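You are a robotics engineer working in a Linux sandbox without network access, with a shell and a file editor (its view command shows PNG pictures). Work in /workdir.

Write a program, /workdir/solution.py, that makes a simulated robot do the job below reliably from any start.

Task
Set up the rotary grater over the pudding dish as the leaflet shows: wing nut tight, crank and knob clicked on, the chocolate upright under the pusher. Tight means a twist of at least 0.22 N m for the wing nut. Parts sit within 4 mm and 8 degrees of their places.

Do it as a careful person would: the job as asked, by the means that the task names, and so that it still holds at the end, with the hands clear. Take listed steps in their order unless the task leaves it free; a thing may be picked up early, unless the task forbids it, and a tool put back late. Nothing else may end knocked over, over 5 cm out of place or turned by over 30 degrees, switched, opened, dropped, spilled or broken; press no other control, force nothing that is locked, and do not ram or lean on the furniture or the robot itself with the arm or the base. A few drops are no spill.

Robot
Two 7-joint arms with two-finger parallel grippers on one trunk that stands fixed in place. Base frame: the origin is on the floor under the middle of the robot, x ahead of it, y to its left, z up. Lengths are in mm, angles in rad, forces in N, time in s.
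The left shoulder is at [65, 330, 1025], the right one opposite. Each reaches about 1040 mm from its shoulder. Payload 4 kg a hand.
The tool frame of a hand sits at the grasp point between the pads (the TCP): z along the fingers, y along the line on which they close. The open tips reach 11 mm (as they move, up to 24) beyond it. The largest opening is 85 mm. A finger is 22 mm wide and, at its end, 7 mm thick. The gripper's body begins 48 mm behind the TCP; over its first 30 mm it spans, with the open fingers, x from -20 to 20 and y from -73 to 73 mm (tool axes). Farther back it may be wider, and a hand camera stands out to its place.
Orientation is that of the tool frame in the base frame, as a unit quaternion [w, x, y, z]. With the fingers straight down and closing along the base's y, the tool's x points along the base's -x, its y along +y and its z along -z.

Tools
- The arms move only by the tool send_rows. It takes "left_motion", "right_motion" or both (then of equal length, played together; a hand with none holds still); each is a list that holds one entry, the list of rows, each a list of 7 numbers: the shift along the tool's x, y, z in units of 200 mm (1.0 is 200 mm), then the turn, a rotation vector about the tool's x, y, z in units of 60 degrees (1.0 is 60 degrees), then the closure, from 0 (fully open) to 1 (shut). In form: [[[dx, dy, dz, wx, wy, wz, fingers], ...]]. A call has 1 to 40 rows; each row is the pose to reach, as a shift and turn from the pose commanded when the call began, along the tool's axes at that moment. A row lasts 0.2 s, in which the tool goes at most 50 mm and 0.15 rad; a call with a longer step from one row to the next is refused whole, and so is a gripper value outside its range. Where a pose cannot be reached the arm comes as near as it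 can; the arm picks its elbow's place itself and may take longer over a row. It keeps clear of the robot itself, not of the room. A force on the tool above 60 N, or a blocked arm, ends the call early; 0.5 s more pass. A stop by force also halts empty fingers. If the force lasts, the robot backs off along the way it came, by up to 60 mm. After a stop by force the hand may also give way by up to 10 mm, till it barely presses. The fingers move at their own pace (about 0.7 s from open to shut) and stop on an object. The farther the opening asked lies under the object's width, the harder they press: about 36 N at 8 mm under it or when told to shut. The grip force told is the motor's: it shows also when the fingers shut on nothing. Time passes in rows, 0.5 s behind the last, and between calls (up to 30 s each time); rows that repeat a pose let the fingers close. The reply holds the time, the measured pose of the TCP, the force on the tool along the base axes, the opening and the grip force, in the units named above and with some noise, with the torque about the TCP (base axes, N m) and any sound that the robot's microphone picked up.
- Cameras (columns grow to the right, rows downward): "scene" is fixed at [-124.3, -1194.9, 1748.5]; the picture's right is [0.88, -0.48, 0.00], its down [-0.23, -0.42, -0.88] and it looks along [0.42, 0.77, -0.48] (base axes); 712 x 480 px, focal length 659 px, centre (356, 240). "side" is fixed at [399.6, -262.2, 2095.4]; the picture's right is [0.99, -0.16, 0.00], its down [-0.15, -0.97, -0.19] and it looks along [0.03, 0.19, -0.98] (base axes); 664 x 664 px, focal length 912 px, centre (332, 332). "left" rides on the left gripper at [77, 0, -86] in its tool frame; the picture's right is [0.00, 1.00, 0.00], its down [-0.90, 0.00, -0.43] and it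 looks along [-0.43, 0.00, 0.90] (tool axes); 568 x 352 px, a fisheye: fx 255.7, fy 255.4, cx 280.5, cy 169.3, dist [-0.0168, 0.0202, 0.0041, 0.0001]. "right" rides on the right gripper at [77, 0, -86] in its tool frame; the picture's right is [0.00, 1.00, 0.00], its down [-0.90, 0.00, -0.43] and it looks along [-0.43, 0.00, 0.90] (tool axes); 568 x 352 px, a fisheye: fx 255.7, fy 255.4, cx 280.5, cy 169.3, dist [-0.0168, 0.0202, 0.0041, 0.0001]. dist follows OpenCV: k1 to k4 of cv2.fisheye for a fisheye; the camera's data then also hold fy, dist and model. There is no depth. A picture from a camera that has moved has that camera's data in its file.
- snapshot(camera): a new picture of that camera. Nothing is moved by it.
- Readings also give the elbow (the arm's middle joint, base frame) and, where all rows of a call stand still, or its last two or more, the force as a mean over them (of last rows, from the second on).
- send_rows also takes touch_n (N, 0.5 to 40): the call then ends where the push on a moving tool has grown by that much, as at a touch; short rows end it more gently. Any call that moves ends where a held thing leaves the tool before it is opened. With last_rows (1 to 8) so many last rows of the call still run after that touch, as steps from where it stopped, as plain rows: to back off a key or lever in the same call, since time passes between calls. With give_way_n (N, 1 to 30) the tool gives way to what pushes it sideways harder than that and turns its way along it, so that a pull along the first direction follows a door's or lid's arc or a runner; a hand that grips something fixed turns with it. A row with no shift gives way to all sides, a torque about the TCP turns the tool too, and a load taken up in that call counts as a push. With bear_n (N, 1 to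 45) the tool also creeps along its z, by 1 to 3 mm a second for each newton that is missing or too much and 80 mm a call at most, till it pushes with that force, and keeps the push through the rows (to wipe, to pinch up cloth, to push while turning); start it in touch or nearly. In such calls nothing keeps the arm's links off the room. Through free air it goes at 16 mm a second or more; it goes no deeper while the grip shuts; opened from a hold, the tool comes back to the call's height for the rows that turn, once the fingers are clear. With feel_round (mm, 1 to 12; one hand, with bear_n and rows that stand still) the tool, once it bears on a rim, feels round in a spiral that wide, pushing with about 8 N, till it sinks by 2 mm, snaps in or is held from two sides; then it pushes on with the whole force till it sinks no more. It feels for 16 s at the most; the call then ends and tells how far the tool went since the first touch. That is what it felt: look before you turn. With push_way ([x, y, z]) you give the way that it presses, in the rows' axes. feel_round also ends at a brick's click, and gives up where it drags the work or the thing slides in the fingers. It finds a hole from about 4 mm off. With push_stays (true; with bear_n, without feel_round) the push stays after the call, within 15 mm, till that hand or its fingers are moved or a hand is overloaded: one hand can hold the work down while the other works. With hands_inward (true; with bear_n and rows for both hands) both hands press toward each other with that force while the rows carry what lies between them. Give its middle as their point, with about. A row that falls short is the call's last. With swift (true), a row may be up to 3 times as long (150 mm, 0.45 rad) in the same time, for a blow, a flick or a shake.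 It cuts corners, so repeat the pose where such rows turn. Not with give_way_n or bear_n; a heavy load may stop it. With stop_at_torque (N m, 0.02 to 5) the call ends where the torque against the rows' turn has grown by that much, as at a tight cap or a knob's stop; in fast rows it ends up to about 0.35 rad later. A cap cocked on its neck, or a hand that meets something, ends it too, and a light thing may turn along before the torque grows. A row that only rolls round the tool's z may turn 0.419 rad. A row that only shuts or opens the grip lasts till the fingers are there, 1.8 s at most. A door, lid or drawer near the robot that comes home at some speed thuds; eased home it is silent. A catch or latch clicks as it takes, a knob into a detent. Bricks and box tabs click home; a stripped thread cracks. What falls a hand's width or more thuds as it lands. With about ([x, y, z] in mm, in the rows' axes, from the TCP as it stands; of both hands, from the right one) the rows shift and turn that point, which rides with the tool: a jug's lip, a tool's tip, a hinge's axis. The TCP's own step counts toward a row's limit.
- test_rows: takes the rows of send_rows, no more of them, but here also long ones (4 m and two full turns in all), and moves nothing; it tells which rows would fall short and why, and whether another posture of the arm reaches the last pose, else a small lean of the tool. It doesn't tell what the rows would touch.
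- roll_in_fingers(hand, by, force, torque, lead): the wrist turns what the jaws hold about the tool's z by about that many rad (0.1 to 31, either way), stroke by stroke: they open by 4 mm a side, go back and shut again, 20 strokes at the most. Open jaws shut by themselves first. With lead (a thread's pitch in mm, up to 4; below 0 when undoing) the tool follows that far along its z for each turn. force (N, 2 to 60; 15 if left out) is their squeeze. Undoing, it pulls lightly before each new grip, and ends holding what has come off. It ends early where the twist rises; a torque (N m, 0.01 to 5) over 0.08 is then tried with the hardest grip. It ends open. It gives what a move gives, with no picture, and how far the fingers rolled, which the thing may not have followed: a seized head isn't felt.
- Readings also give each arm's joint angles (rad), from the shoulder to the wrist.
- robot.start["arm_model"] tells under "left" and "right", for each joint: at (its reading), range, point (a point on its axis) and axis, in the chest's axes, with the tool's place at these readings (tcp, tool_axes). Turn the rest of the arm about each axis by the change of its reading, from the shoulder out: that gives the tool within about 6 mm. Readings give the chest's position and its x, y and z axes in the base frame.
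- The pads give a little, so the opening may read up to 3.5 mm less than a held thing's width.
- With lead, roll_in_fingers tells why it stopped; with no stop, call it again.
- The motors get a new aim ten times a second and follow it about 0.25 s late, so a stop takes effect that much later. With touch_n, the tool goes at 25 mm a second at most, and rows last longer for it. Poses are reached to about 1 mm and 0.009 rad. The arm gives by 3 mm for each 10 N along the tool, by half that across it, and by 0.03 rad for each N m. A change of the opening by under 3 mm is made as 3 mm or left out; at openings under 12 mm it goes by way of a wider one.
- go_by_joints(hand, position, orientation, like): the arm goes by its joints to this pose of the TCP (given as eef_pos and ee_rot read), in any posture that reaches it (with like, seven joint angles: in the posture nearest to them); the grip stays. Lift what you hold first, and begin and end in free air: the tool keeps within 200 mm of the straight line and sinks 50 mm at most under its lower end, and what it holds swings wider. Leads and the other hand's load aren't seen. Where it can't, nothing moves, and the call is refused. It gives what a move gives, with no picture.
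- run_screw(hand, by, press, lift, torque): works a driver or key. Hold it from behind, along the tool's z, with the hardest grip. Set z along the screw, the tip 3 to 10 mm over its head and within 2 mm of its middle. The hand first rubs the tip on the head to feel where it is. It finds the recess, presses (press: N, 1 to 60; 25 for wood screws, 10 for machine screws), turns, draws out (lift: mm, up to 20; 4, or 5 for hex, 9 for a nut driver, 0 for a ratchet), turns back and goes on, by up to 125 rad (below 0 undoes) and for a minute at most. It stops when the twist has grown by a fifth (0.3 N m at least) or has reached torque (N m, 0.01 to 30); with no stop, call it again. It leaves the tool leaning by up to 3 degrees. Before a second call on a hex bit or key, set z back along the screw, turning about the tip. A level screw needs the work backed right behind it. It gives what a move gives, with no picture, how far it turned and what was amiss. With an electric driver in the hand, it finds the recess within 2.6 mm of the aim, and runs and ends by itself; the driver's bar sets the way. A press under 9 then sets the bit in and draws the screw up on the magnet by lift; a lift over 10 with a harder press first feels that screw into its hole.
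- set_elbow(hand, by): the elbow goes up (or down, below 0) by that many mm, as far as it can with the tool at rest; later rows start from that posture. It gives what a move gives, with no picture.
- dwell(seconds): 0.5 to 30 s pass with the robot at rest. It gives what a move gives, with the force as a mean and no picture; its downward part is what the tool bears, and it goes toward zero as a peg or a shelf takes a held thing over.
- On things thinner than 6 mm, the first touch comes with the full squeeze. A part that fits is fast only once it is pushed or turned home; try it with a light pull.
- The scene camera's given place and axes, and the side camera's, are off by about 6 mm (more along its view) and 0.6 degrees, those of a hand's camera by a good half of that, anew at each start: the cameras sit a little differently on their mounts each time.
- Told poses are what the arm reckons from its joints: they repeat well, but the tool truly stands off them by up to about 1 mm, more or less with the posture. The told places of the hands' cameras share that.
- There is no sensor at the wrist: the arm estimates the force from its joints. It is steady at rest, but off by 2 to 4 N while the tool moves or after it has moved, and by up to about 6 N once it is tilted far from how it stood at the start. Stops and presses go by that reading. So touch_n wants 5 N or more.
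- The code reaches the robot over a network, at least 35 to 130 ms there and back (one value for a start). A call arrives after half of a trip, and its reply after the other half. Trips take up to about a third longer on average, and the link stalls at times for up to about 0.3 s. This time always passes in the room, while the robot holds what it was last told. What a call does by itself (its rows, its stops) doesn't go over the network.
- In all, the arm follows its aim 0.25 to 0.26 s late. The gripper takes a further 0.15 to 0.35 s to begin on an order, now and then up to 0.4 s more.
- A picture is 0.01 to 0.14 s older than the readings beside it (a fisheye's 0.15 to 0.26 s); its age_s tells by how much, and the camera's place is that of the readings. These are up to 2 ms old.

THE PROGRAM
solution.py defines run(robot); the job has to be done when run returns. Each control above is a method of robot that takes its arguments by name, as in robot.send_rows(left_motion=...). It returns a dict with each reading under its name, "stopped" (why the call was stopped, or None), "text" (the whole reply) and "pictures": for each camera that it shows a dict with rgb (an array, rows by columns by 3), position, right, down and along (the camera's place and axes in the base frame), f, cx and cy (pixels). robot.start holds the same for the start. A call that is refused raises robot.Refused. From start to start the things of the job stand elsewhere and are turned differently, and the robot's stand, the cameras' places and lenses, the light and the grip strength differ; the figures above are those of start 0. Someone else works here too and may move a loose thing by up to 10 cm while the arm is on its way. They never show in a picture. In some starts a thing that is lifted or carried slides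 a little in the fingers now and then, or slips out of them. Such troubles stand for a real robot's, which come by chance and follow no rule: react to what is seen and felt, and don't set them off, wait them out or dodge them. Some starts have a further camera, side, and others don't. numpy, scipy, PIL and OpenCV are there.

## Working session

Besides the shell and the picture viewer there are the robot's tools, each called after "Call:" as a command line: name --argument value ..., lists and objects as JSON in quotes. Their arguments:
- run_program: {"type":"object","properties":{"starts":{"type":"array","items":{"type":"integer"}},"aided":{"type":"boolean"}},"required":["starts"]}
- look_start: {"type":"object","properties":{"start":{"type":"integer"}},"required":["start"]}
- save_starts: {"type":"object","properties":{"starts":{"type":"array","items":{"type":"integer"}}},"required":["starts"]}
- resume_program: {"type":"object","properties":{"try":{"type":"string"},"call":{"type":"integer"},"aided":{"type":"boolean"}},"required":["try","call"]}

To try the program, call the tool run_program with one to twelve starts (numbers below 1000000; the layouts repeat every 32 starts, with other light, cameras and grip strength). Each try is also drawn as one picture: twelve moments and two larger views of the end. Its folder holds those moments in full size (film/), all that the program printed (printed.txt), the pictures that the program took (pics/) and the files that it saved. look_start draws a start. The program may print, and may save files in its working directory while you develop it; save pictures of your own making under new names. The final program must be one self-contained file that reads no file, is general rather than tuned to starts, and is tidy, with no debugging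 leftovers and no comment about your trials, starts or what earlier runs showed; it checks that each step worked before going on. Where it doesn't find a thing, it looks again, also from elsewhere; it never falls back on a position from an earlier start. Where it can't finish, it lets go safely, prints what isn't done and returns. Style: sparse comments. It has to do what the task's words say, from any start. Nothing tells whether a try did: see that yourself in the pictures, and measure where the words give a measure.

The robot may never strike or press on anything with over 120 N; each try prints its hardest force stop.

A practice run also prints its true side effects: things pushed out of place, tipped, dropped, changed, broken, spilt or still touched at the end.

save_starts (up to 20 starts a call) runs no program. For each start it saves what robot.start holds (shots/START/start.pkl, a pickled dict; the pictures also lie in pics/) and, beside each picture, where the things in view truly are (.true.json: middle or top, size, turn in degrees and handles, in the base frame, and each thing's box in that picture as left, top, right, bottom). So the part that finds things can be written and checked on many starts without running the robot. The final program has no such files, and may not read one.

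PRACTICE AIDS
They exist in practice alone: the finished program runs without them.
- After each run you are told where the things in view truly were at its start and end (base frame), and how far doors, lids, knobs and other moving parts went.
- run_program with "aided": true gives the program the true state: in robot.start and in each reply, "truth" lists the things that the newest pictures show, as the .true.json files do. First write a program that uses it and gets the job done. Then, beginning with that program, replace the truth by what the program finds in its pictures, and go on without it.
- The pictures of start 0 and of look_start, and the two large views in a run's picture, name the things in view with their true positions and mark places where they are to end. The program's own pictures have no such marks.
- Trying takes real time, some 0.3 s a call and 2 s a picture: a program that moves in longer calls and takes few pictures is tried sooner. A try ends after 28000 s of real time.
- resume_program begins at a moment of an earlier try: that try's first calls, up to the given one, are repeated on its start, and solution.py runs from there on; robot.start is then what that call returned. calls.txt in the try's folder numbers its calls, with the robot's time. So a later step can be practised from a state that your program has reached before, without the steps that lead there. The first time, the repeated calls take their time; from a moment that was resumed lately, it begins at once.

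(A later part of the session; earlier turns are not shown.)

```bash
cd /workdir; cat src/d_see* src/e_kin* src/f_room*
```

```text
# ---------------------------------------------------------------- fitting a part to pictures

ON_COUNTER = vec(15, 15, 0.4, 0.01, 0.01, 15)
FINE, WIDE = (3, 2, 1.5, 1.5), (8, 6, 4, 3, 2, 1.5, 1.5)
Match = namedtuple("Match", "pose share length")


def share(match):
    return match.share


def nudge(d):
    """Pose of a small shift (mm) and turn (degrees)."""
    return pose(d[:3], rot(np.radians(d[3:6])))


def fit(views, mesh, T0, spread, frame=None, screens=None, reaches=WIDE, focus=np.inf):
    """Lay the mesh's edges on those in the pictures. `spread` says how far the pose may be off along the axes
    of `frame`; edges within `focus` mm of it count most. Gives the pose, the share of the edges that the
    pictures bear out, and the length of the outline in sight."""
    frame = pose(T0[:3, 3]) if frame is None else frame
    local, x = inv(frame) @ T0, np.zeros(6)

    def place(x):
        return frame @ nudge(x) @ local

    for reach in reaches:
        T, seen = place(x), []
        for i, view in enumerate(views):
            idx, s, normal, outline = view.edge_points(mesh, T, screens[i] if screens else ())
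            if len(idx):
                P = mesh.edges[idx, 0] * (1 - s) + mesh.edges[idx, 1] * s
                uv = view.project(apply(T, P))
                to_end = np.linalg.norm(view.project(apply(T, mesh.edges[idx])) - uv[:, None], axis=2).min(1)
                offset, strength = view.find_edges(uv, normal, reach, np.clip(to_end, 1, 5))
                seen.append((view, P, normal, uv + offset[:, None] * normal, strength, outline))
        if sum(s[5].sum() for s in seen) < 8:
            return Match(T0, 0, 0)

        def residual(x):
            T = place(x)
            return np.concatenate([((view.project(apply(T, P)) - goal) * normal).sum(1) for view, P, normal, goal, *_ in seen])

        strength, outline = (np.concatenate([s[k] for s in seen]) for k in (4, 5))
        r = residual(x)
        J = np.stack([(residual(x + 0.01 * e) - r) / 0.01 for e in np.eye(6)], 1)
        far = np.linalg.norm(apply(inv(frame) @ T, np.concatenate([s[1] for s in seen])), axis=1)
        trust = strength ** 2 / (strength ** 2 + 25) * np.where(outline, 1, 0.5) / (1 + (far / focus) ** 2)
        step = np.zeros(6)
        for _ in range(6):
            w = trust / (1 + ((r + J @ step) / (0.45 * reach)) ** 2) ** 2
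            step = -np.linalg.solve(J.T @ (J * w[:, None]) + np.diag(2 / spread ** 2), J.T @ (w * r) + 2 * x / spread ** 2)
        x = x + step
    borne_out, weights = (np.abs(r + J @ step) < 1) & (strength > 2.5), np.where(outline, 1, 0.3)
    return Match(place(x), weights @ borne_out / (weights.sum() + 5), outline.sum())


def camera_mount(pictures):
    """How a hand's camera truly sits, from pictures of its open fingers; None if they don't show well."""
    views, mesh = [View(pic) for pic in pictures], finger_mesh()
    for view in views:
        view.told = EYE
    best = Match(None, 0, 0)
    for x, y, z in [(0, 0, 0), *product((-3, 3), (0, -3, 3), (0, -6, 6))]:
        best = max(best, fit(views, mesh, shift(x, y, z), vec(5, 5, 5, 0.25, 0.25, 0.25)), key=share)
        if best.share > 0.9:
            break
    return inv(EYE) @ inv(best.pose) @ EYE if best.share > 0.75 else None


# ---------------------------------------------------------------- finding things

def plane(xs, ys, z):
    return np.stack([*np.meshgrid(xs, ys, indexing="ij"), np.full((len(xs), len(ys)), z)], -1)


def find_hob(views):
    """The front left corner of the dark hob in the light counter, or None."""
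    P = plane(np.arange(100, 1000, 2), np.arange(-900, 500, 2), COUNTER + 2)
    X, Y, _ = plane(np.arange(-100, 101, 2), np.arange(-100, 101, 2), 0).transpose(2, 0, 1)
    hob = (X > 0) & (Y < 0)
    outside, inside = (X > -40) & ~hob & (np.maximum(-X, Y) < 30), hob & (np.minimum(X, -Y) < 30)
    pattern = (outside / outside.sum() - inside / inside.sum()).astype(np.float32)
    score = 0
    for view in views:
        uv = view.project(P)
        bright = np.clip((view.sample(view.channels, uv)[..., 0] - 55) / 25, -1, 1) * view.sees(uv)
        score = score + np.maximum(cv2.filter2D(bright, -1, pattern) - 1, 0) ** 2
    return P.reshape(-1, 3)[score.argmax(), :2] if score.max() > 0.3 else None


@cache
def level_edges(name, k):
    """Points and directions of the level edges that a part in its k-th rest shows from above."""
    mesh, T, edges = MESH[name], rests(name)[k], []
    for S in spins(4):
        C = S @ turn(EX, 22) @ turn(EZ, 20) @ shift(z=1000) @ DOWN
        view = View(dict(rgb=np.full((300, 300, 3), 99), position=C[:3, 3], right=C[:3, 0], down=C[:3, 1], along=C[:3, 2],
                         f=1000, cx=150, cy=150))
        idx, s, _, _ = view.edge_points(mesh, T, step=1.5)
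        a, b = apply(T, mesh.edges[idx, 0]), apply(T, mesh.edges[idx, 1])
        edges.append(np.c_[a + s * (b - a), unit(b - a)])
    edges = np.concatenate(edges)
    edges = np.random.default_rng(0).permutation(edges[np.abs(edges[:, 5]) < 0.4])[:130]
    return edges[:, :3], np.degrees(np.arctan2(edges[:, 4], edges[:, 3]))


class Scan:
    """For each place above the counter and each of eight directions: how well the views agree on a level edge there."""

    def __init__(self, views, low, high):
        self.xs, self.ys = np.arange(low[0], high[0], 2), np.arange(low[1], high[1], 2)
        turns = np.exp(-2j * np.pi * np.arange(8) / 8).astype(np.complex64)[:, None, None]
        self.votes = []
        for z in range(0, 153, 4):
            P, total, count = plane(self.xs, self.ys, COUNTER + z).astype(np.float32), 0, 0.7
            for view in views:
                uv = view.project(P)
                seen, flat = view.sees(uv), view.sample(view.channels, uv)
                slope = cv2.Sobel(flat, -1, 0, 1) + 1j * cv2.Sobel(flat, -1, 1, 0)
                total = total - seen * (slope ** 2).sum(2) / ((np.abs(slope) ** 2).sum(2) + 600)
                count = count + seen
            self.votes.append(np.pad((100 * (turns * total).real / count).astype(np.int8), ((0, 0), (60, 60), (60, 60))))

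    def guesses(self, name, k, height):
        """(score, pose) wherever the part might lie in its k-th rest on a top so high."""
        P, directions = level_edges(name, k)
        rest, (n, m), found = rests(name)[k], (len(self.xs), len(self.ys)), []
        period = 360 / (len(SPINS.get(name, "1")) if abs(rest[2, 2]) > 0.99 else 1)
        for yaw in np.arange(0, period, max(2, 170 / RADIUS[name])):
            A = shift(z=height) @ turn(EZ, yaw)
            cells = np.round(apply(A, P) / vec(2, 2, 4)).astype(int) + (60, 60, 0)
            score = np.zeros((n, m), np.int16)
            for (i, j, z), way in zip(cells, np.round((directions + yaw) / 22.5).astype(int) % 8):
                score += self.votes[z][way, i:i + n, j:j + m]
            for _ in range(4):
                i, j = np.unravel_index(score.argmax(), score.shape)
                found.append((score[i, j] / len(P) / 100, shift(self.xs[i], self.ys[j], COUNTER) @ A @ rest))
                score[max(i - 6, 0):i + 7, max(j - 6, 0):j + 7] = 0
        return found


def centre(name, T):
    return apply(T, CENTRE[name])


def apart(name, A, B):
    """Distance (mm) and turn (degrees) between two poses of a part, its like sides aside."""
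    return np.linalg.norm(centre(name, A) - centre(name, B)), min(gap(A @ S, B)[1] for S in ALIKE.get(name, [np.eye(4)]))


def resting(name, T):
    """The pose nearest to T in which the part rests on the counter."""
    down = -T[2, :3]
    options = [rest @ S for rest in rests(name)[name == "drum":] for S in ALIKE[name]]
    rest = min(options, key=lambda A: angle(-A[2, :3], down))
    R = rot(np.radians(angle(-rest[2, :3], down)) * unit(np.cross(T[:3, :3] @ -rest[2, :3], -EZ))) @ T[:3, :3]
    return pose(vec(*centre(name, T)[:2], COUNTER + centre(name, rest)[2]) - R @ CENTRE[name], R)


def right_colour(views, name, T):
    samples = [np.zeros((0, 3))]
    for view in views:
        uv = view.project(apply(T, CLOUD[name][::3]))[None]
        seen = view.sees(uv)
        r, g, _ = view.sample(view.rgb, uv)[seen].T
        samples.append(np.c_[(r - g) / (r + g + 1), view.sample(view.channels, uv)[seen][:, :2]])
    samples = np.concatenate(samples)
    if not len(samples):
        return False
    red, light, _ = np.median(samples, 0)
    if name in ("base", "crank", "pusher"):
        return red > 0.2
    return red < 0.27 and (light < 68 if name in ("washer", "knob", "chocolate") else light > 35 or name == "dish")


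def overlap(name, T, at):
    """Does the part at T stand where one of the others is?"""
    P = apply(T, CLOUD[name])
    for other, A in at.items():
        if other != name and np.linalg.norm(centre(name, T) - centre(other, A)) < RADIUS[name] + RADIUS[other]:
            if (cKDTree(apply(A, CLOUD[other])).query(P)[0] < 3.5).mean() > 0.45:
                return True
    return False


def screens(views, name, T, at):
    """For each view, the triangles of whatever may hide the part."""
    found = []
    for view in views:
        eye = view.T[:3, 3]
        sight = centre(name, T) - eye
        found.append([view.screen])
        for other, A in at.items():
            d = centre(other, A) - eye
            along = np.clip(d @ sight / (sight @ sight), 0, 1)
            if other != name and np.linalg.norm(d - along * sight) < RADIUS[other] + along * RADIUS[name]:
                found[-1].append(apply(A, MESH[other].tris))
    return found


def refit(views, name, T, at, spread=ON_COUNTER, reaches=FINE):
    return fit(views, MESH[name], T, spread, pose(centre(name, T)), screens(views, name, T, at), reaches)


def polish(views, name, match, at, spread=ON_COUNTER):
    """The best of several fits that begin round the match."""
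    middle = pose(centre(name, match.pose))
    for d in np.diag([2.5, 2.5, 0, 0, 0, 6])[[0, 1, 5]]:
        for sign in (1, -1):
            if match.share < 0.85:
                match = max(match, refit(views, name, middle @ nudge(sign * d) @ inv(middle) @ match.pose, at, spread), key=share)
    return match


def search(scan, views, name, at, usual):
    """The best match for a part among the things `at` their poses; unless `usual`, it may have toppled or lie on the base."""
    ways = [(k, 0) for k in range(len(rests(name)))]
    if usual:
        ways = ways[:None if name == "knob" else 1]
    elif "base" in at:
        ways += [(k, PLATE) for k, _ in ways]
    guesses = sorted((g for way in ways for g in scan.guesses(name, *way)), key=lambda g: -g[0])
    tried, matches = [], [Match(None, 0, 0)]
    for score, T in guesses:
        if len(matches) > (4 if usual else 8) or score < 0.1:
            break
        if any(far < 7 and turned < 25 for far, turned in (apart(name, T, A) for A in tried)):
            continue
        tried.append(T)
        if right_colour(views, name, T) and not overlap(name, T, at):
            match = refit(views, name, T, at)
            matches += [match] * int(match.length > 1.5 * RADIUS[name])
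    return polish(views, name, max(matches, key=share), at) if len(matches) > 1 else matches[0]


# ---------------------------------------------------------------- kinematics

def spin(axis, angles):
    return Rotation.from_rotvec(np.outer(angles, axis)).as_matrix()


def euler_zyz(R, sign):
    return np.c_[np.arctan2(sign * R[:, 1, 2], sign * R[:, 0, 2]), sign * np.arccos(np.clip(R[:, 2, 2], -1, 1)),
                 np.arctan2(sign * R[:, 2, 1], -sign * R[:, 2, 0])]


class Chain:
    """An arm's joints, reckoned from its upright zero posture."""

    def __init__(self, model, chest):
        T, points, axes = np.eye(4), [], []
        for p, a, q in zip(model["point"], model["axis"], model["at"]):
            points.append(apply(T, p))
            axes.append(T[:3, :3] @ unit(vec(*a)))
            R = rot(-axes[-1] * q)
            T = pose(points[-1] - R @ points[-1], R) @ T
        self.points, self.axes = np.array(points) + chest, np.round(axes)
        self.tool = moved(T @ pose(model["tcp"], np.transpose(model["tool_axes"])), chest)
        self.tool[:3, :3] = np.round(self.tool[:3, :3])
        self.signs = self.axes.sum(1)
        self.limits = np.array(model["range"])
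        self.shoulder = vec(*self.points[0, :2], self.points[1, 2])
        self.upper, self.fore, self.hand = np.diff([*self.points[1::2, 2], self.tool[2, 3]])

    def forward(self, Q):
        """Elbows, wrists and tool poses of the postures Q."""
        Q = np.atleast_2d(Q)
        R, t, joints = np.tile(np.eye(3), (len(Q), 1, 1)), np.zeros((len(Q), 3)), []
        for p, a, q in zip(self.points, self.axes, Q.T):
            joints.append(R @ p + t)
            R = R @ spin(a, q)
            t = joints[-1] - R @ p
        T = np.tile(np.eye(4), (len(Q), 1, 1))
        T[:, :3, :3], T[:, :3, 3] = R @ self.tool[:3, :3], R @ self.tool[:3, 3] + t
        return joints[3], joints[5], T

    def inverse(self, T, swivels, signs=((1, 1), (-1, 1), (1, -1), (-1, -1))):
        """Postures that reach T with the elbow swung by these angles from straight up."""
        wrist = T[:3, 3] - self.hand * T[:3, 2]
        swivel = np.radians(np.tile(swivels, len(signs)))[:, None]
        s2, s6 = np.repeat(signs, len(swivels), 0).T
        aim = np.tile(wrist, (len(swivel), 1))
        for _ in range(3):
            d = np.linalg.norm(aim - self.shoulder, axis=1, keepdims=True)
            n = (aim - self.shoulder) / d
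            up = unit(EZ - n * n[:, 2:])
            c = np.clip((d * d + self.upper ** 2 - self.fore ** 2) / (2 * d * self.upper), -0.9999, 0.9999)
            u = c * n + np.sqrt(1 - c * c) * (np.cos(swivel) * up + np.sin(swivel) * np.cross(n, up))
            f = unit(n * d - self.upper * u)
            y = unit(np.cross(u, f))
            last = np.stack([np.cross(y, f), y, f], 1) @ T[:3, :3] @ self.tool[:3, :3].T
            Q = np.c_[euler_zyz(np.stack([np.cross(y, u), y, u], 2), s2), np.arccos(np.clip((u * f).sum(1), -1, 1)),
                      euler_zyz(last, s6)] * self.signs
            miss = wrist - self.forward(Q)[1]
            aim = aim + miss
        return Q[np.linalg.norm(miss, axis=1) < 6]

    def within_reach(self, T):
        return np.linalg.norm(T[..., :3, 3] - self.hand * T[..., :3, 2] - self.shoulder, axis=-1) < self.upper + self.fore - 8

    def slack(self, Q):
        """How far each posture stays from the joints' ends, rad."""
        return np.minimum(Q - self.limits[:, 0], self.limits[:, 1] - Q).min(-1)


def quaternion(T):
    x, y, z, w = Rotation.from_matrix(T[:3, :3]).as_quat()
    return [float(w), float(x), float(y), float(z)]


def read_pose(reply, side):
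    w, x, y, z = reply[side + "_ee_rot"]
    return pose(reply[side + "_eef_pos"], Rotation.from_quat([x, y, z, w]).as_matrix())


# ---------------------------------------------------------------- the room, and ways through it

def region(*planes):
    """Convex solid: the points p with n.p <= n.q for each (n, q)."""
    return np.array([[*unit(vec(*n)), -unit(vec(*n)) @ vec(*q)] for n, q in planes])


def kitchen(corner):
    """The fixed furniture, laid out from the hob's front left corner."""
    def at(x, y, z=0):
        return corner[0] + x, corner[1] + y, COUNTER + z

    def block(x, y0, y1, z):
        return region(((-1, 0, 0), at(x, 0)), ((0, -1, 0), at(0, y0)), ((0, 1, 0), at(0, y1)), ((0, 0, 1), at(0, 0, z)))

    return {
        "counter": block(-95, -2000, 2000, 0),
        "fridge": block(-118, 540, 2000, 2000),
        "fridge handle": block(-185, 1060, 1140, 2000),
        "hob": block(0, -2000, -35, 58),
        "pot": block(0, -2000, -255, 165),
        "back wall": block(530, -2000, 2000, 2000),
        "leaflet": region(((-0.82, 0, 0.57), at(302, 0)), ((0, 0, 1), at(0, 0, 285)), ((0, -1, 0), at(0, 30))),
        "hood": region(((-0.79, 0, -0.61), at(422, 0, 440)), ((0, 1, 0), at(0, 70)), ((0, 0, -1), at(0, 0, 440))),
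    }


def room_gap(room, P):
    """Distance of the points P from the furniture."""
    free = np.inf
    for planes in room.values():
        out = P @ planes[:, :3].T + planes[:, 3]
        free = np.minimum(free, np.linalg.norm(np.maximum(out, 0), axis=-1) + np.minimum(out.max(-1), 0))
    return free


def line_of_balls(a, b, radius, n):
    return np.c_[np.linspace(a, b, n), np.full(n, radius)]


TRUNK = np.r_[line_of_balls(vec(-70, 0, 750), vec(-70, 0, 1450), 35, 17), [[-15, 0, 1540, 105]]]


def hand_balls(opening, load=None):
    """Balls (x, y, z, radius) in the tool frame that cover the hand, and the points it carries."""
    y, tip = opening / 2, tip_reach(opening)
    balls = [(0, 0, z, 43) for z in (-265, -225, -185, -150, -115)] + [(81, 0, -98, 25), (-42, 0, -102, 23)]
    for s in (-1, 1):
        balls += [(62, 26 * s, -151, 24), (0, s * (y + 3), tip - 9, 13), (0, s * (y + 3), tip - 28, 13),
                  (0, s * (y + 16), tip - 47, 19), (0, s * (44 + 0.13 * opening), -64 - 0.1 * opening, 25)]
    if load is not None:
        cells = np.unique(np.round(load / 14), axis=0) * 14
        balls += [(*c, 10) for c in cells]
    return np.array(balls, float)


def arm_balls(chain, Q, hand):
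    """Centres (per posture) and radii of the balls that cover an arm."""
    elbow, wrist, T = chain.forward(Q)
    upper = [chain.shoulder + s * (elbow - chain.shoulder) for s in np.linspace(0.25, 1, 6)]
    fore = [elbow + s * (wrist - elbow) for s in np.linspace(0.17, 1, 6)]
    tool = np.einsum("nij,kj->nki", T[:, :3, :3], hand[:, :3]) + T[:, None, :3, 3]
    return np.concatenate([np.stack(upper + fore, 1), tool], 1), np.r_[[52] * 5, 68, 58, 48, 46, 46, 50, 58, hand[:, 3]]


def ball_gap(C, balls):
    return (cdist(C.reshape(-1, 3), balls[:, :3]) - balls[:, 3]).min(1).reshape(C.shape[:2])


class Space:
    """What an arm must keep clear of: furniture, the robot (balls) and the things on the counter (points)."""

    def __init__(self, chain, hand, room, balls, points):
        self.chain, self.hand, self.room = chain, hand, room
        self.balls, self.things = np.r_[TRUNK, balls], cKDTree(points)
        self.column = line_of_balls(chain.shoulder - 280 * EZ, chain.shoulder, 70, 6)

    def room_round(self, Q, count=None):
        """Free room round each ball of each posture; of the first `count` balls alone if given."""
        C, r = arm_balls(self.chain, Q, self.hand)
        C, r = C[:, :count], r[:count]
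        free = np.minimum(self.things.query(C, distance_upper_bound=110)[0], ball_gap(C, self.balls) - 15)
        free[:, 10:] = np.minimum(free[:, 10:], ball_gap(C[:, 10:], self.column))
        return np.minimum(np.minimum(free, room_gap(self.room, C)) - r, 50)

    def clearance(self, Q):
        return self.room_round(Q).min(1)

    def hand_room(self, poses):
        """Free room round the hand and its load at each of these poses."""
        C = self.hand[:, :3] @ np.swapaxes(poses[..., :3, :3], -1, -2) + poses[..., None, :3, 3]
        return (np.minimum(self.things.query(C, distance_upper_bound=55)[0], room_gap(self.room, C)) - self.hand[:, 3]).min(-1)

    def postures(self, T, count=None):
        """The postures that reach T, and how awkward each is."""
        Q = self.chain.inverse(T, np.arange(-130, 131, 10))
        Q = Q[(self.chain.slack(Q) > 0.07) & (Q[:, 3] > 0.3)]
        if not len(Q):
            return Q, np.zeros(0)
        free = self.room_round(Q, count)
        ok = (free[:, :12].min(1) > 12) & (free.min(1) > 3)
        Q, links = Q[ok], free[ok, :12].min(1)
        tight = np.c_[self.chain.slack(Q) / 0.4, (Q[:, 3] - 0.2) / 0.45, np.abs(Q[:, 5]) / 0.4, links / 50]
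        return Q, 15 * (np.maximum(1 - tight, 0) ** 2).sum(1)

    def thread(self, stages):
        """The easiest unbroken run of postures through the stages (postures, awkwardness), and its cost."""
        total, links = stages[0][1], []
        for (before, _), (Q, cost) in zip(stages, stages[1:]):
            if not len(before) or not len(Q):
                return None, np.inf
            far = cdist(before, Q)
            options = total[:, None] + np.where(far < 1.0, 3 * far ** 2, np.inf)
            links.append(options.argmin(0))
            total = options.min(0) + cost * 3 / len(stages)
        picks = [total.argmin()]
        for link in links[::-1]:
            picks.append(link[picks[-1]])
        return [Q[k] for (Q, _), k in zip(stages, picks[::-1])], total.min()

    def open_between(self, a, b, margin):
        Q = np.linspace(a, b, int((np.abs(b - a) * vec(1, 1, 0.8, 0.8, 0.5, 0.5, 0.3)).sum() / 0.04) + 2)
        return (self.clearance(Q) >= margin(Q)).all()

    def route(self, a, b):
        """Postures from a to b with free straight ways between them, or None."""
        ends, rng = self.clearance(np.array([a, b])), np.random.default_rng(0)
        for wanted in (20, 8):
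            def margin(Q):
                return np.minimum(wanted, (ends - 2.5 + 25 * cdist(Q, [a, b]) ** 2).min(1))

            path = [a, b] if self.open_between(a, b, margin) else self.explore(a, b, margin, rng)
            if path:
                return self.shorten(path, margin, rng)
        return None

    def explore(self, a, b, margin, rng):
        trees = [([a], [-1]), ([b], [-1])]

        def grow(tree, goal, most):
            nodes, parents = tree
            k = int(np.linalg.norm(np.array(nodes) - goal, axis=1).argmin())
            for _ in range(most):
                d = goal - nodes[k]
                last = np.linalg.norm(d) < 0.4
                q = goal if last else nodes[k] + 0.4 * unit(d)
                if not self.open_between(nodes[k], q, margin):
                    break
                nodes.append(q)
                parents.append(k)
                k = len(nodes) - 1
                if last:
                    return k, True
            return k, False

        def branch(tree, k):
            return [] if k < 0 else branch(tree, tree[1][k]) + [tree[0][k]]

        for n in range(900):
            s = rng.random()
            goal = a + s * (b - a) + rng.normal(size=7) * (0.3 + min(n, 300) / 400)
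            goal = np.clip(goal, self.chain.limits[:, 0] + 0.1, self.chain.limits[:, 1] - 0.1)
            i, _ = grow(trees[n % 2], goal, 2)
            j, met = grow(trees[1 - n % 2], trees[n % 2][0][i], 30)
            if met:
                i, j = (i, j) if n % 2 == 0 else (j, i)
                return branch(trees[0], i) + branch(trees[1], j)[::-1][1:]
        return None

    def shorten(self, path, margin, rng):
        for _ in range(60):
            if len(path) < 3:
                break
            i, j = np.sort(rng.choice(len(path) - 1, 2, replace=False))
            p, q = (path[k] + rng.random() * (path[k + 1] - path[k]) for k in (i, j))
            if self.open_between(p, q, margin):
                path = path[:i + 1] + [p, q] + path[j + 1:]
        short = [0]
        while short[-1] < len(path) - 1:
            i = short[-1]
            short.append(next(j for j in range(len(path) - 1, i, -1) if j == i + 1 or self.open_between(path[i], path[j], margin)))
        return [path[k] for k in short]
```

```bash
cd /workdir; cat src/g_arm* src/h_plan* src/i_cell*
```

```text
# ---------------------------------------------------------------- the arms

class Trouble(Exception):
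    """A step went wrong and can be tried again."""


class Lost(Exception):
    """The job can't be finished."""


def between(A, B, s):
    return pose(A[:3, 3] + s * (B[:3, 3] - A[:3, 3]), A[:3, :3] @ rot(s * rotvec(inv(A) @ B)))


class Arm:
    def __init__(self, cell, side):
        self.cell, self.side = cell, side
        self.chain = Chain(cell.reply["arm_model"][side], vec(*cell.reply["chest position"]))
        self.mount = np.eye(4)
        self.closure = float(np.clip(1 - self.opening / 85, 0, 1))
        self.holds = self.held = self.width = None

    def read(self, key):
        return np.array(self.cell.reply[f"{self.side}_{key}"], float)

    T = property(lambda self: read_pose(self.cell.reply, self.side))
    q = property(lambda self: self.read("joint angles"))
    force = property(lambda self: self.read("contact_force"))
    moment = property(lambda self: self.read("moment"))
    opening = property(lambda self: float(self.read("opening")))

    def rows(self, poses):
        steps = [inv(self.T) @ T for T in poses]
        return [[[*(D[:3, 3] / 200).tolist(), *(rotvec(D) / np.radians(60)).tolist(), self.closure] for D in steps]]

    def follow(self, poses, **options):
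        return self.cell.call("send_rows", **{self.side + "_motion": self.rows(poses)}, **options)

    def move(self, T, step=25, rest=1, **options):
        """Straight to T, `step` mm a row."""
        while True:
            start = self.T
            far, turned = gap(start, T)
            n = int(max(far / step, turned / 7)) + 1
            reply = self.follow([between(start, T, k / n) for k in range(1, min(n, 36) + 1)] + [T] * rest * (n <= 36), **options)
            if n <= 36 or reply["stopped"] or gap(start, self.T)[0] < 1:
                return reply

    def slide(self, d, **options):
        return self.move(moved(self.T, d), **options)

    def go(self, T, **options):
        self.check(self.move(T, **options))

    def open_to(self, opening):
        self.closure = float(np.clip(1 - opening / 85, 0, 1))
        return self.follow([self.T] * 3)

    def hop(self, q, T=None, splits=2):
        """Through free air to the posture q."""
        T = self.chain.forward(q)[2][0] if T is None else T
        try:
            reply = self.cell.call("go_by_joints", hand=self.side, position=T[:3, 3].tolist(), orientation=quaternion(T), like=q.tolist())
        except self.cell.robot.Refused:
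            if splits:
                self.hop(self.q + 0.45 * (q - self.q), None, splits - 1)
                return self.hop(q, T, splits - 1)
            reply = self.move(T)
        self.check(reply)

    def check(self, reply):
        if reply["stopped"]:
            raise Trouble(reply["stopped"])
        if self.holds and self.opening < self.width - 5:
            raise Trouble(f"the {self.holds} has slipped out of the fingers")

    def view(self, reply):
        return View(reply["pictures"][self.side], self.mount, apply(self.T, hand_screen(self.opening)))

    def look(self):
        self.cell.call("dwell", seconds=0.5)
        return self.view(self.cell.robot.snapshot(camera=self.side))


# ---------------------------------------------------------------- ways to take a part and bring it to its place

def across(heading, height):
    return shift(z=height) @ turn(EZ, heading + 90) @ DOWN


def endwise(height):
    return shift(z=height) @ turn(EX, 90)


# the tool's pose in the part, the width there, how far the pads may reach beyond, cost
PINCHES = {
    "housing": [(across(90, 122), 37.2, 9, 0), (across(0, 124), 42.2, 5, 10), (across(90, 89.7), 56, 15, 20),
                (across(90, 42), 32, 15, 20), (across(0, 42), 32, 15, 20)],
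    "washer": [(across(0, 5.5), 21.6, 4.2, 0)],
    "nut": [(across(90, 6), 16, 4.7, 0), (across(0, 13), 34, 9, 12)],
    "dish": [(across(0, 29), 57.4, 10, 0)],
    "drum": [(across(0, 90), 52.6, 11, 0)],
    "crank": [(across(90, 11), 25, 9.5, 0)] + [(across(a, 13.5), 25, 5, 5) for a in (0, 30, 60, 120, 150)],
    "knob": [(across(0, 26), 24.6, 8, 0), (endwise(17.5), 35, 15, 15)],
    "hopper": [(across(90, 29), 42.3, 12, 0), (across(0, 29), 47.3, 12, 0)],
    "chocolate": [(across(0, 25), 22.2, 5, 0)],
    "pusher": [(across(90, 29), 26.6, 6, 0), (across(0, 29), 31.2, 6, 0)],
}
PLAY = 12

# in the leaflet's order: what a part sits on, its pose there, and how far before that it starts its way in
SEATS = {
    "housing": ("base", POST, 48),
    "washer": ("base", STUD @ shift(z=6.6), 30),
    "nut": ("base", STUD @ shift(z=20.6), 18),
    "dish": ("base", RECESS @ shift(z=-3), 22),
    "drum": ("housing", AXLE @ shift(z=49.5) @ DOWN, 88),
    "crank": ("housing", AXLE @ shift(z=34), 28),
    "knob": ("crank", shift(52, 0, 7.5), 35),
    "hopper": ("housing", shift(z=119), 24),
    "chocolate": ("housing", shift(z=140), 30),
    "pusher": ("housing", shift(z=142.5), 29),
}

Goal = namedtuple("Goal", "pose out cost")
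Plan = namedtuple("Plan", "cost arm name width held pick goal poses postures")


def seat_of(name, at, loose):
    parent, T, _ = SEATS[name]
    return (seat_of(parent, at, loose) if parent in loose else at[parent]) @ T


def seat_goals(name, at, loose):
    T = seat_of(name, at, loose)
    return [Goal(T @ S, T[:3, 2] * SEATS[name][2], 0) for S in (spins(24) if name == "nut" else SPINS[name])]


def pinch(frame, tilt, width, room):
    """The tool's pose in a part's frame; a tilt above 0 brings the hand's camera over the part."""
    down = vec(-np.sin(np.radians(tilt)), 0, np.cos(np.radians(tilt)))
    tip = tip_reach(width)
    middle, corner = vec(0, 0, tip - 9), vec(-11 * np.clip(tilt / 20, -1, 1), 0, tip)
    reach = 11 * abs(down[0]) + 9 * max(down[2], 0)
    spot = middle
    if abs(tilt) < 80 and reach > room:
        spot = middle + (corner - middle) * min(1, (reach - room) / ((corner - middle) @ down))
    return frame @ turn(EY, tilt) @ pose(-spot)


def lean(T):
    return angle(T[:3, 2], -EZ)


def awkward(T, free):
    """Cost of a tool pose with so much room round the hand: leaning, with the camera low, or in a tight spot."""
    return 0.06 * lean(T) + 8 * max(0, -T[2, 0]) + 60 / max(free - 3, 0.5) - 5


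def upward(T):
    return [moved(T, h * EZ) for h in (0, 20, 40, 60)]


def way_in(T, out):
    return [T, T @ shift(z=-30), moved(T, out / 2)] + upward(moved(T, out))[:3]


class Planner:
    """Plans for one part among the things `at` their poses; `holder` is the arm that has it already."""

    def __init__(self, cell, name, at, holder=None):
        self.cell, self.name, self.start, self.holder = cell, name, at[name], holder
        self.others = cloud({k: T for k, T in at.items() if k != name})
        self.loose = cKDTree(cloud({k: T for k, T in at.items() if k != name and k in cell.loose}))
        self.walls = {k: v for k, v in cell.room.items() if k != "counter"}
        self.bare = {arm: cell.space(arm, self.others, hand_balls(50), alone=True) for arm in cell.arms}
        self.known = {}

    def room_for(self, poses, opening):
        if not any(arm.chain.within_reach(poses[0]) for arm in self.cell.arms):
            return 0
        corners = np.array([apply(T, hand_corners(opening)[2:]) for T in poses])
        free = min(room_gap(self.walls, corners).min() - 4, corners[..., 2].min() - COUNTER + 1)
        for T in poses:
            if free > 4:
                free = min(free, hand_clearance(T, opening, self.others))
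        return free

    def picks(self, G, width):
        """(cost, tool pose, the part in the tool's frame) for the pinch G on each like side of the part."""
        own = apply(self.start, CLOUD[self.name])
        for S in ALIKE[self.name]:
            T = self.start @ S @ G
            if T[2, 2] > -0.3 or abs(T[2, 1]) > 0.72:
                continue
            tips = np.r_[hand_corners(width)[:2], hand_corners(width + PLAY)[:2]]
            back = max(0, COUNTER + 1.2 - apply(T, tips)[..., 2].min()) / -T[2, 2]
            T = T @ shift(z=-back)
            free = self.room_for(upward(T), width + PLAY) if back < 7 else 0
            if free > 4 and min(hand_clearance(A, width + PLAY, own) for A in upward(T)[:2]) > 3:
                yield awkward(T, free) + back + 10 * T[2, 1] ** 2, T, inv(G @ shift(z=-round(back, 1)))

    def places(self, held, width, goals):
        for goal in goals:
            T = goal.pose @ inv(held)
            free = self.room_for(way_in(T, goal.out), width + PLAY - 3) if T[2, 2] < -0.03 else 0
            if free > 4:
                yield awkward(T, free) + goal.cost, goal

    def open_to_part(self, goal):
        swept = [apply(moved(goal.pose, s * goal.out), CLOUD[self.name]) for s in (0, 0.5, 1)]
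        return self.loose.query(np.concatenate(swept), distance_upper_bound=7)[0].min() > 6

    def grips(self):
        """(cost, width, tool pose, the part in the tool's frame) for all ways to take the part."""
        if self.holder:
            return [(0, round(self.holder.opening), self.holder.T, self.holder.held)]
        return [(cost + c, width, T, held)
                for frame, width, room, cost in PINCHES[self.name]
                for flip in ((0, 180) if len(SPINS[self.name]) == 1 else (0,))
                for tilt in range(-170, 171, 10)
                for c, T, held in self.picks(pinch(frame @ turn(EZ, flip), tilt, width, room), width)]

    def options(self, goals):
        goals, places, found = [goal for goal in goals if self.open_to_part(goal)], {}, []
        for cost, width, T, held in self.grips() if goals else ():
            key = (held.round(1) + 0).tobytes()
            if key not in places:
                places[key] = list(self.places(held, width, goals))
            for c, goal in places[key]:
                turned = 3 - np.trace((T @ held)[:3, :3].T @ goal.pose[:3, :3])
                found.append((cost + c + turned, width, T, held, goal))
        return sorted(found, key=lambda option: option[0])

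    def carry(self, space, pick, held, goal, long_way):
        """Tool poses that lift the part, take it low across the counter and bring it before its place."""
        first, last = moved(pick @ held, 40 * EZ), moved(goal.pose, goal.out)
        spin, way = rotvec(last @ inv(first)), last[:3, 3] - first[:3, 3]
        if long_way:
            spin = spin - 2 * np.pi * unit(spin)
        lifts, found = np.arange(0, 221, 20), []
        for bend in (0, 70, -70, 140, -140):
            n = int(max(np.hypot(np.linalg.norm(way), 2.3 * bend) / 70, np.linalg.norm(spin) / 0.45)) + 1
            s = np.linspace(0, 1, 3 * n + 1)[:, None]
            track = first[:3, 3] + s * way + 4 * s * (1 - s) * bend * unit(np.cross(EZ, way))
            if bend and not self.cell.over_counter(track[1:-1], 20).all():
                continue
            line = np.array([pose(p, rot(t * spin) @ first[:3, :3]) @ inv(held) for p, t in zip(track, s)])
            grid = np.array([shift(z=h) for h in lifts]) @ line[:, None]
            free = (space.hand_room(grid) > 7) & space.chain.within_reach(grid)
            stretches = [free[max(k - 3, 0):k + 4].all(0) for k in range(0, len(line), 3)]
            if all(stretch.any() for stretch in stretches):
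                poses = [column[stretch.argmax()] for column, stretch in zip(grid[::3], stretches)]
                found.append((np.mean([(T @ held)[2, 3] for T in poses]) + 0.15 * abs(bend), poses + [line[-1]]))
                if found[-1][0] < track[:, 2].mean() + 35:
                    break
        return min(found, key=lambda f: f[0])[1] if found else None

    def stage(self, arm, T):
        key = arm.side, T.round(1).tobytes()
            self.known[key] = self.bare[arm].postures(T, 14)

    def best(self, goals, also=None):
        """The easiest plan that brings the part to one of the goals, or None."""
        best, tries = None, 0
        for cost, width, pick, held, goal in self.options(goals):
            if tries > 120 or best and (cost > best.cost or tries > 10):
                break
            for arm in [self.holder] if self.holder else self.cell.arms:
                ends = [(arm.q[None], np.zeros(1)) if self.holder else self.stage(arm, pick)]
                if len(ends[0][0]):
                    ends.append(self.stage(arm, goal.pose @ inv(held)))
                if not len(ends[-1][0]) or best and cost + sum(c.min() for _, c in ends) > best.cost:
                    continue
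                tries += 1
                space = self.cell.space(arm, self.others, hand_balls(width, apply(held, CLOUD[self.name])), alone=True)
                for long_way in (False, True) if gap(pick @ held, goal.pose)[1] > 100 else (False,):
                    poses = self.carry(space, pick, held, goal, long_way)
                    if poses is None:
                        continue
                    stages = [space.postures(T) for T in poses[:-1]] + [self.stage(arm, poses[-1])]
                    postures, effort = space.thread([ends[0], *stages, ends[1]])
                    plan = Plan(cost + effort, arm, self.name, width, held, pick, goal, poses, postures)
                    if plan.cost < (best.cost if best else np.inf) and (also is None or also(plan)):
                        best = plan
        return best


def in_the_way(plan, at):
    """The things, nearest first, that the plan's hand or part comes close to."""
    poses = upward(plan.pick) + way_in(plan.goal.pose @ inv(plan.held), plan.goal.out)
    swept = cKDTree(np.concatenate([apply(T @ plan.held, CLOUD[plan.name]) for T in poses[4:]]))
    free = {}
    for name, T in at.items():
        P = apply(T, CLOUD[name])
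        free[name] = min(swept.query(P)[0].min() - 2, *(hand_clearance(A, plan.width + PLAY, P) for A in poses))
    return sorted((name for name in free if free[name] < 8), key=free.get)


def swept(plan):
    """Points of the hand and the part where they pass low over the counter."""
    poses = upward(plan.pick) + way_in(plan.goal.pose @ inv(plan.held), plan.goal.out)
    P = np.concatenate([apply(T, np.r_[hand_corners(plan.width + PLAY).reshape(-1, 3), apply(plan.held, CLOUD[plan.name])]) for T in poses])
    return P[P[:, 2] < COUNTER + 75]


def wrench(base, swing, tilt):
    """The tool's pose on the wing nut, swung round the stud from the side away from the post."""
    return base @ STUD @ shift(z=16.5) @ turn(EZ, swing - 90) @ DOWN @ turn(EY, tilt) @ shift(7.5, 0, -2 - tip_reach(16))


def backing(drum):
    """(cost, tool pose) in which two fingers, 36 mm apart, rest against the end of the drum's collar."""
    along = heading(-drum[:3, 2])
    for roll, tilt, flip in product((0, 20, -20, 40, -40), (0, 20, 40), (0, 180)):
        R = turn(EZ, along + 180) @ turn(EX, roll) @ DOWN @ turn(EY, tilt) @ turn(EZ, flip)
        T = pose(apply(drum, (0, 0, 96))) @ R @ shift(z=(3 if tilt else 12) - tip_reach(36))
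        depth = apply(inv(drum) @ T, hand_corners(36)[:2])[..., 2].min() - 96
        yield abs(roll) / 8 + tilt / 8, moved(T, -depth * drum[:3, 2])


# ---------------------------------------------------------------- getting about

def aimed(spot, yaw, down, distance):
    """Tool pose whose camera looks at the spot along this heading, so many degrees below the level."""
    R = (turn(EZ, yaw + 180) @ DOWN @ turn(EY, 115.5 - down))[:3, :3]
    return pose(spot - R @ (vec(77, 0, -86) + distance * vec(-0.43, 0, 0.9)), R)


class Cell:
    """The robot, the furniture, and where the parts were last seen."""

    def __init__(self, robot):
        self.robot, self.reply = robot, robot.start
        self.right, self.left = self.arms = [Arm(self, side) for side in ("right", "left")]
        self.at, self.loose = {}, set(SEATS)
        self.corner = self.room = None
        self.snapped = False

    def call(self, name, **given):
        self.reply = getattr(self.robot, name)(**given)
        self.snapped |= "snap" in self.reply["text"].partition("heard")[2]
        for arm in self.arms:
            if arm.holds:
                self.at[arm.holds] = arm.T @ arm.held
        return self.reply

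    def other(self, arm):
        return self.left if arm is self.right else self.right

    def over_counter(self, P, margin=0):
        P = P[..., :2] - self.corner
        return ((P > vec(-48, 0) + margin) & (P < vec(302, 525) - margin)).all(-1)

    def on_counter(self, x, y, z=0):
        return vec(*(self.corner + (x, y)), COUNTER + z)

    def obstacles(self):
        if not self.at:
            return np.array([self.on_counter(x, y, 130) for x in range(-40, 300, 15) for y in range(0, 525, 15)])
        return cloud({name: T for name, T in self.at.items() if name not in (self.right.holds, self.left.holds)})

    def space(self, arm, points=None, hand=None, alone=False):
        other = self.other(arm)
        balls = line_of_balls(other.chain.shoulder - 280 * EZ, other.chain.shoulder, 70, 6)
        if not alone:
            C, r = arm_balls(other.chain, other.q, hand_balls(other.opening))
            balls = np.r_[np.c_[C[0], r], balls]
        if hand is None:
            hand = hand_balls(arm.opening, apply(arm.held, CLOUD[arm.holds]) if arm.holds else None)
        return Space(arm.chain, hand, self.room, balls, self.obstacles() if points is None else points)

    def travel(self, arm, T, posture=None):
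        """Round all obstacles to the tool pose T."""
        space = self.space(arm)
        if posture is None:
            Q, cost = space.postures(T, 14)
            if not len(Q):
                raise Trouble(f"the {arm.side} arm can't reach its goal")
            posture = Q[(cost + 2 * np.linalg.norm(Q - arm.q, axis=1)).argmin()]
        space.room = self.room | {"counter": self.room["counter"] - vec(0, 0, 0, 40) * self.room["counter"][:, 2:3]}
        path = space.route(arm.q, posture)
        if path is None:
            raise Trouble(f"the {arm.side} arm finds no free way")
        stops = [q for a, b in zip(path, path[1:]) for q in np.linspace(a, b, int(np.abs(b - a)[:6].max() / 0.8) + 2)[1:]]
        for q in stops[:-1]:
            arm.hop(q)
        arm.hop(posture, T)

    def park(self, arm):
        side = 1 if arm is self.left else -1
        T = pose((150, 300 * side, 1150)) @ turn(EZ, 90 * side) @ DOWN
        if gap(arm.T, T)[0] > 10:
            self.travel(arm, T)

    def withdraw(self, arm):
        """Out from among the things, by the straight ways that leave the hand most room."""
        points, space = self.obstacles(), self.space(arm)
        for _ in range(4):
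            T = arm.T
            if space.hand_room(T) > 14 and T[2, 3] > COUNTER + 65:
                return

            def room(way):
                poses = [moved(T, d * way) for d in (4, 10, 20, 35)]
                if not len(space.postures(poses[-1], 12)[0]):
                    return -100
                return sum(min(hand_clearance(A, round(arm.opening), points), 9) for A in poses) + space.hand_room(poses[-1]) / 2 + 5 * way[2]

            back = -T[:3, 2]
            ways = [unit(a * back + b * EZ + c * T[:3, 0]) for a, b, c in ((1, 0, 0), (0, 1, 0), (1, 1, 0), (1, 0, 1), (1, 0, -1))]
            arm.go(moved(T, 35 * max(ways, key=room)), step=12)

    def viewpoint(self, arm, spot, yaw, down, distance):
        """(cost, tool pose, posture) from which the arm sees the spot about as asked."""
        space, options = self.space(arm), [(np.inf, None, None)]
        for turned in range(-180, 180, 30):
            for steeper in (0, -20, 20):
                for farther in (0, 50):
                    cost = abs(turned) / 8 + abs(steeper) / 4 + farther / 10
                    T = aimed(spot, yaw + turned, down + steeper, distance + farther)
                    if cost < min(o[0] for o in options) and space.hand_room(T) > 15:
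                        Q, effort = space.postures(T)
                        effort = cost + effort + np.linalg.norm(Q - arm.q, axis=1)
                        options += [(c, T, q) for c, q in zip(effort, Q)]
        return min(options, key=lambda o: o[0])

    def look_at(self, arm, spot, yaw, down, distance):
        _, T, posture = self.viewpoint(arm, spot, yaw, down, distance)
        if T is None:
            raise Trouble(f"the {arm.side} arm finds no place to look from")
        self.travel(arm, T, posture)
        return arm.look()
```

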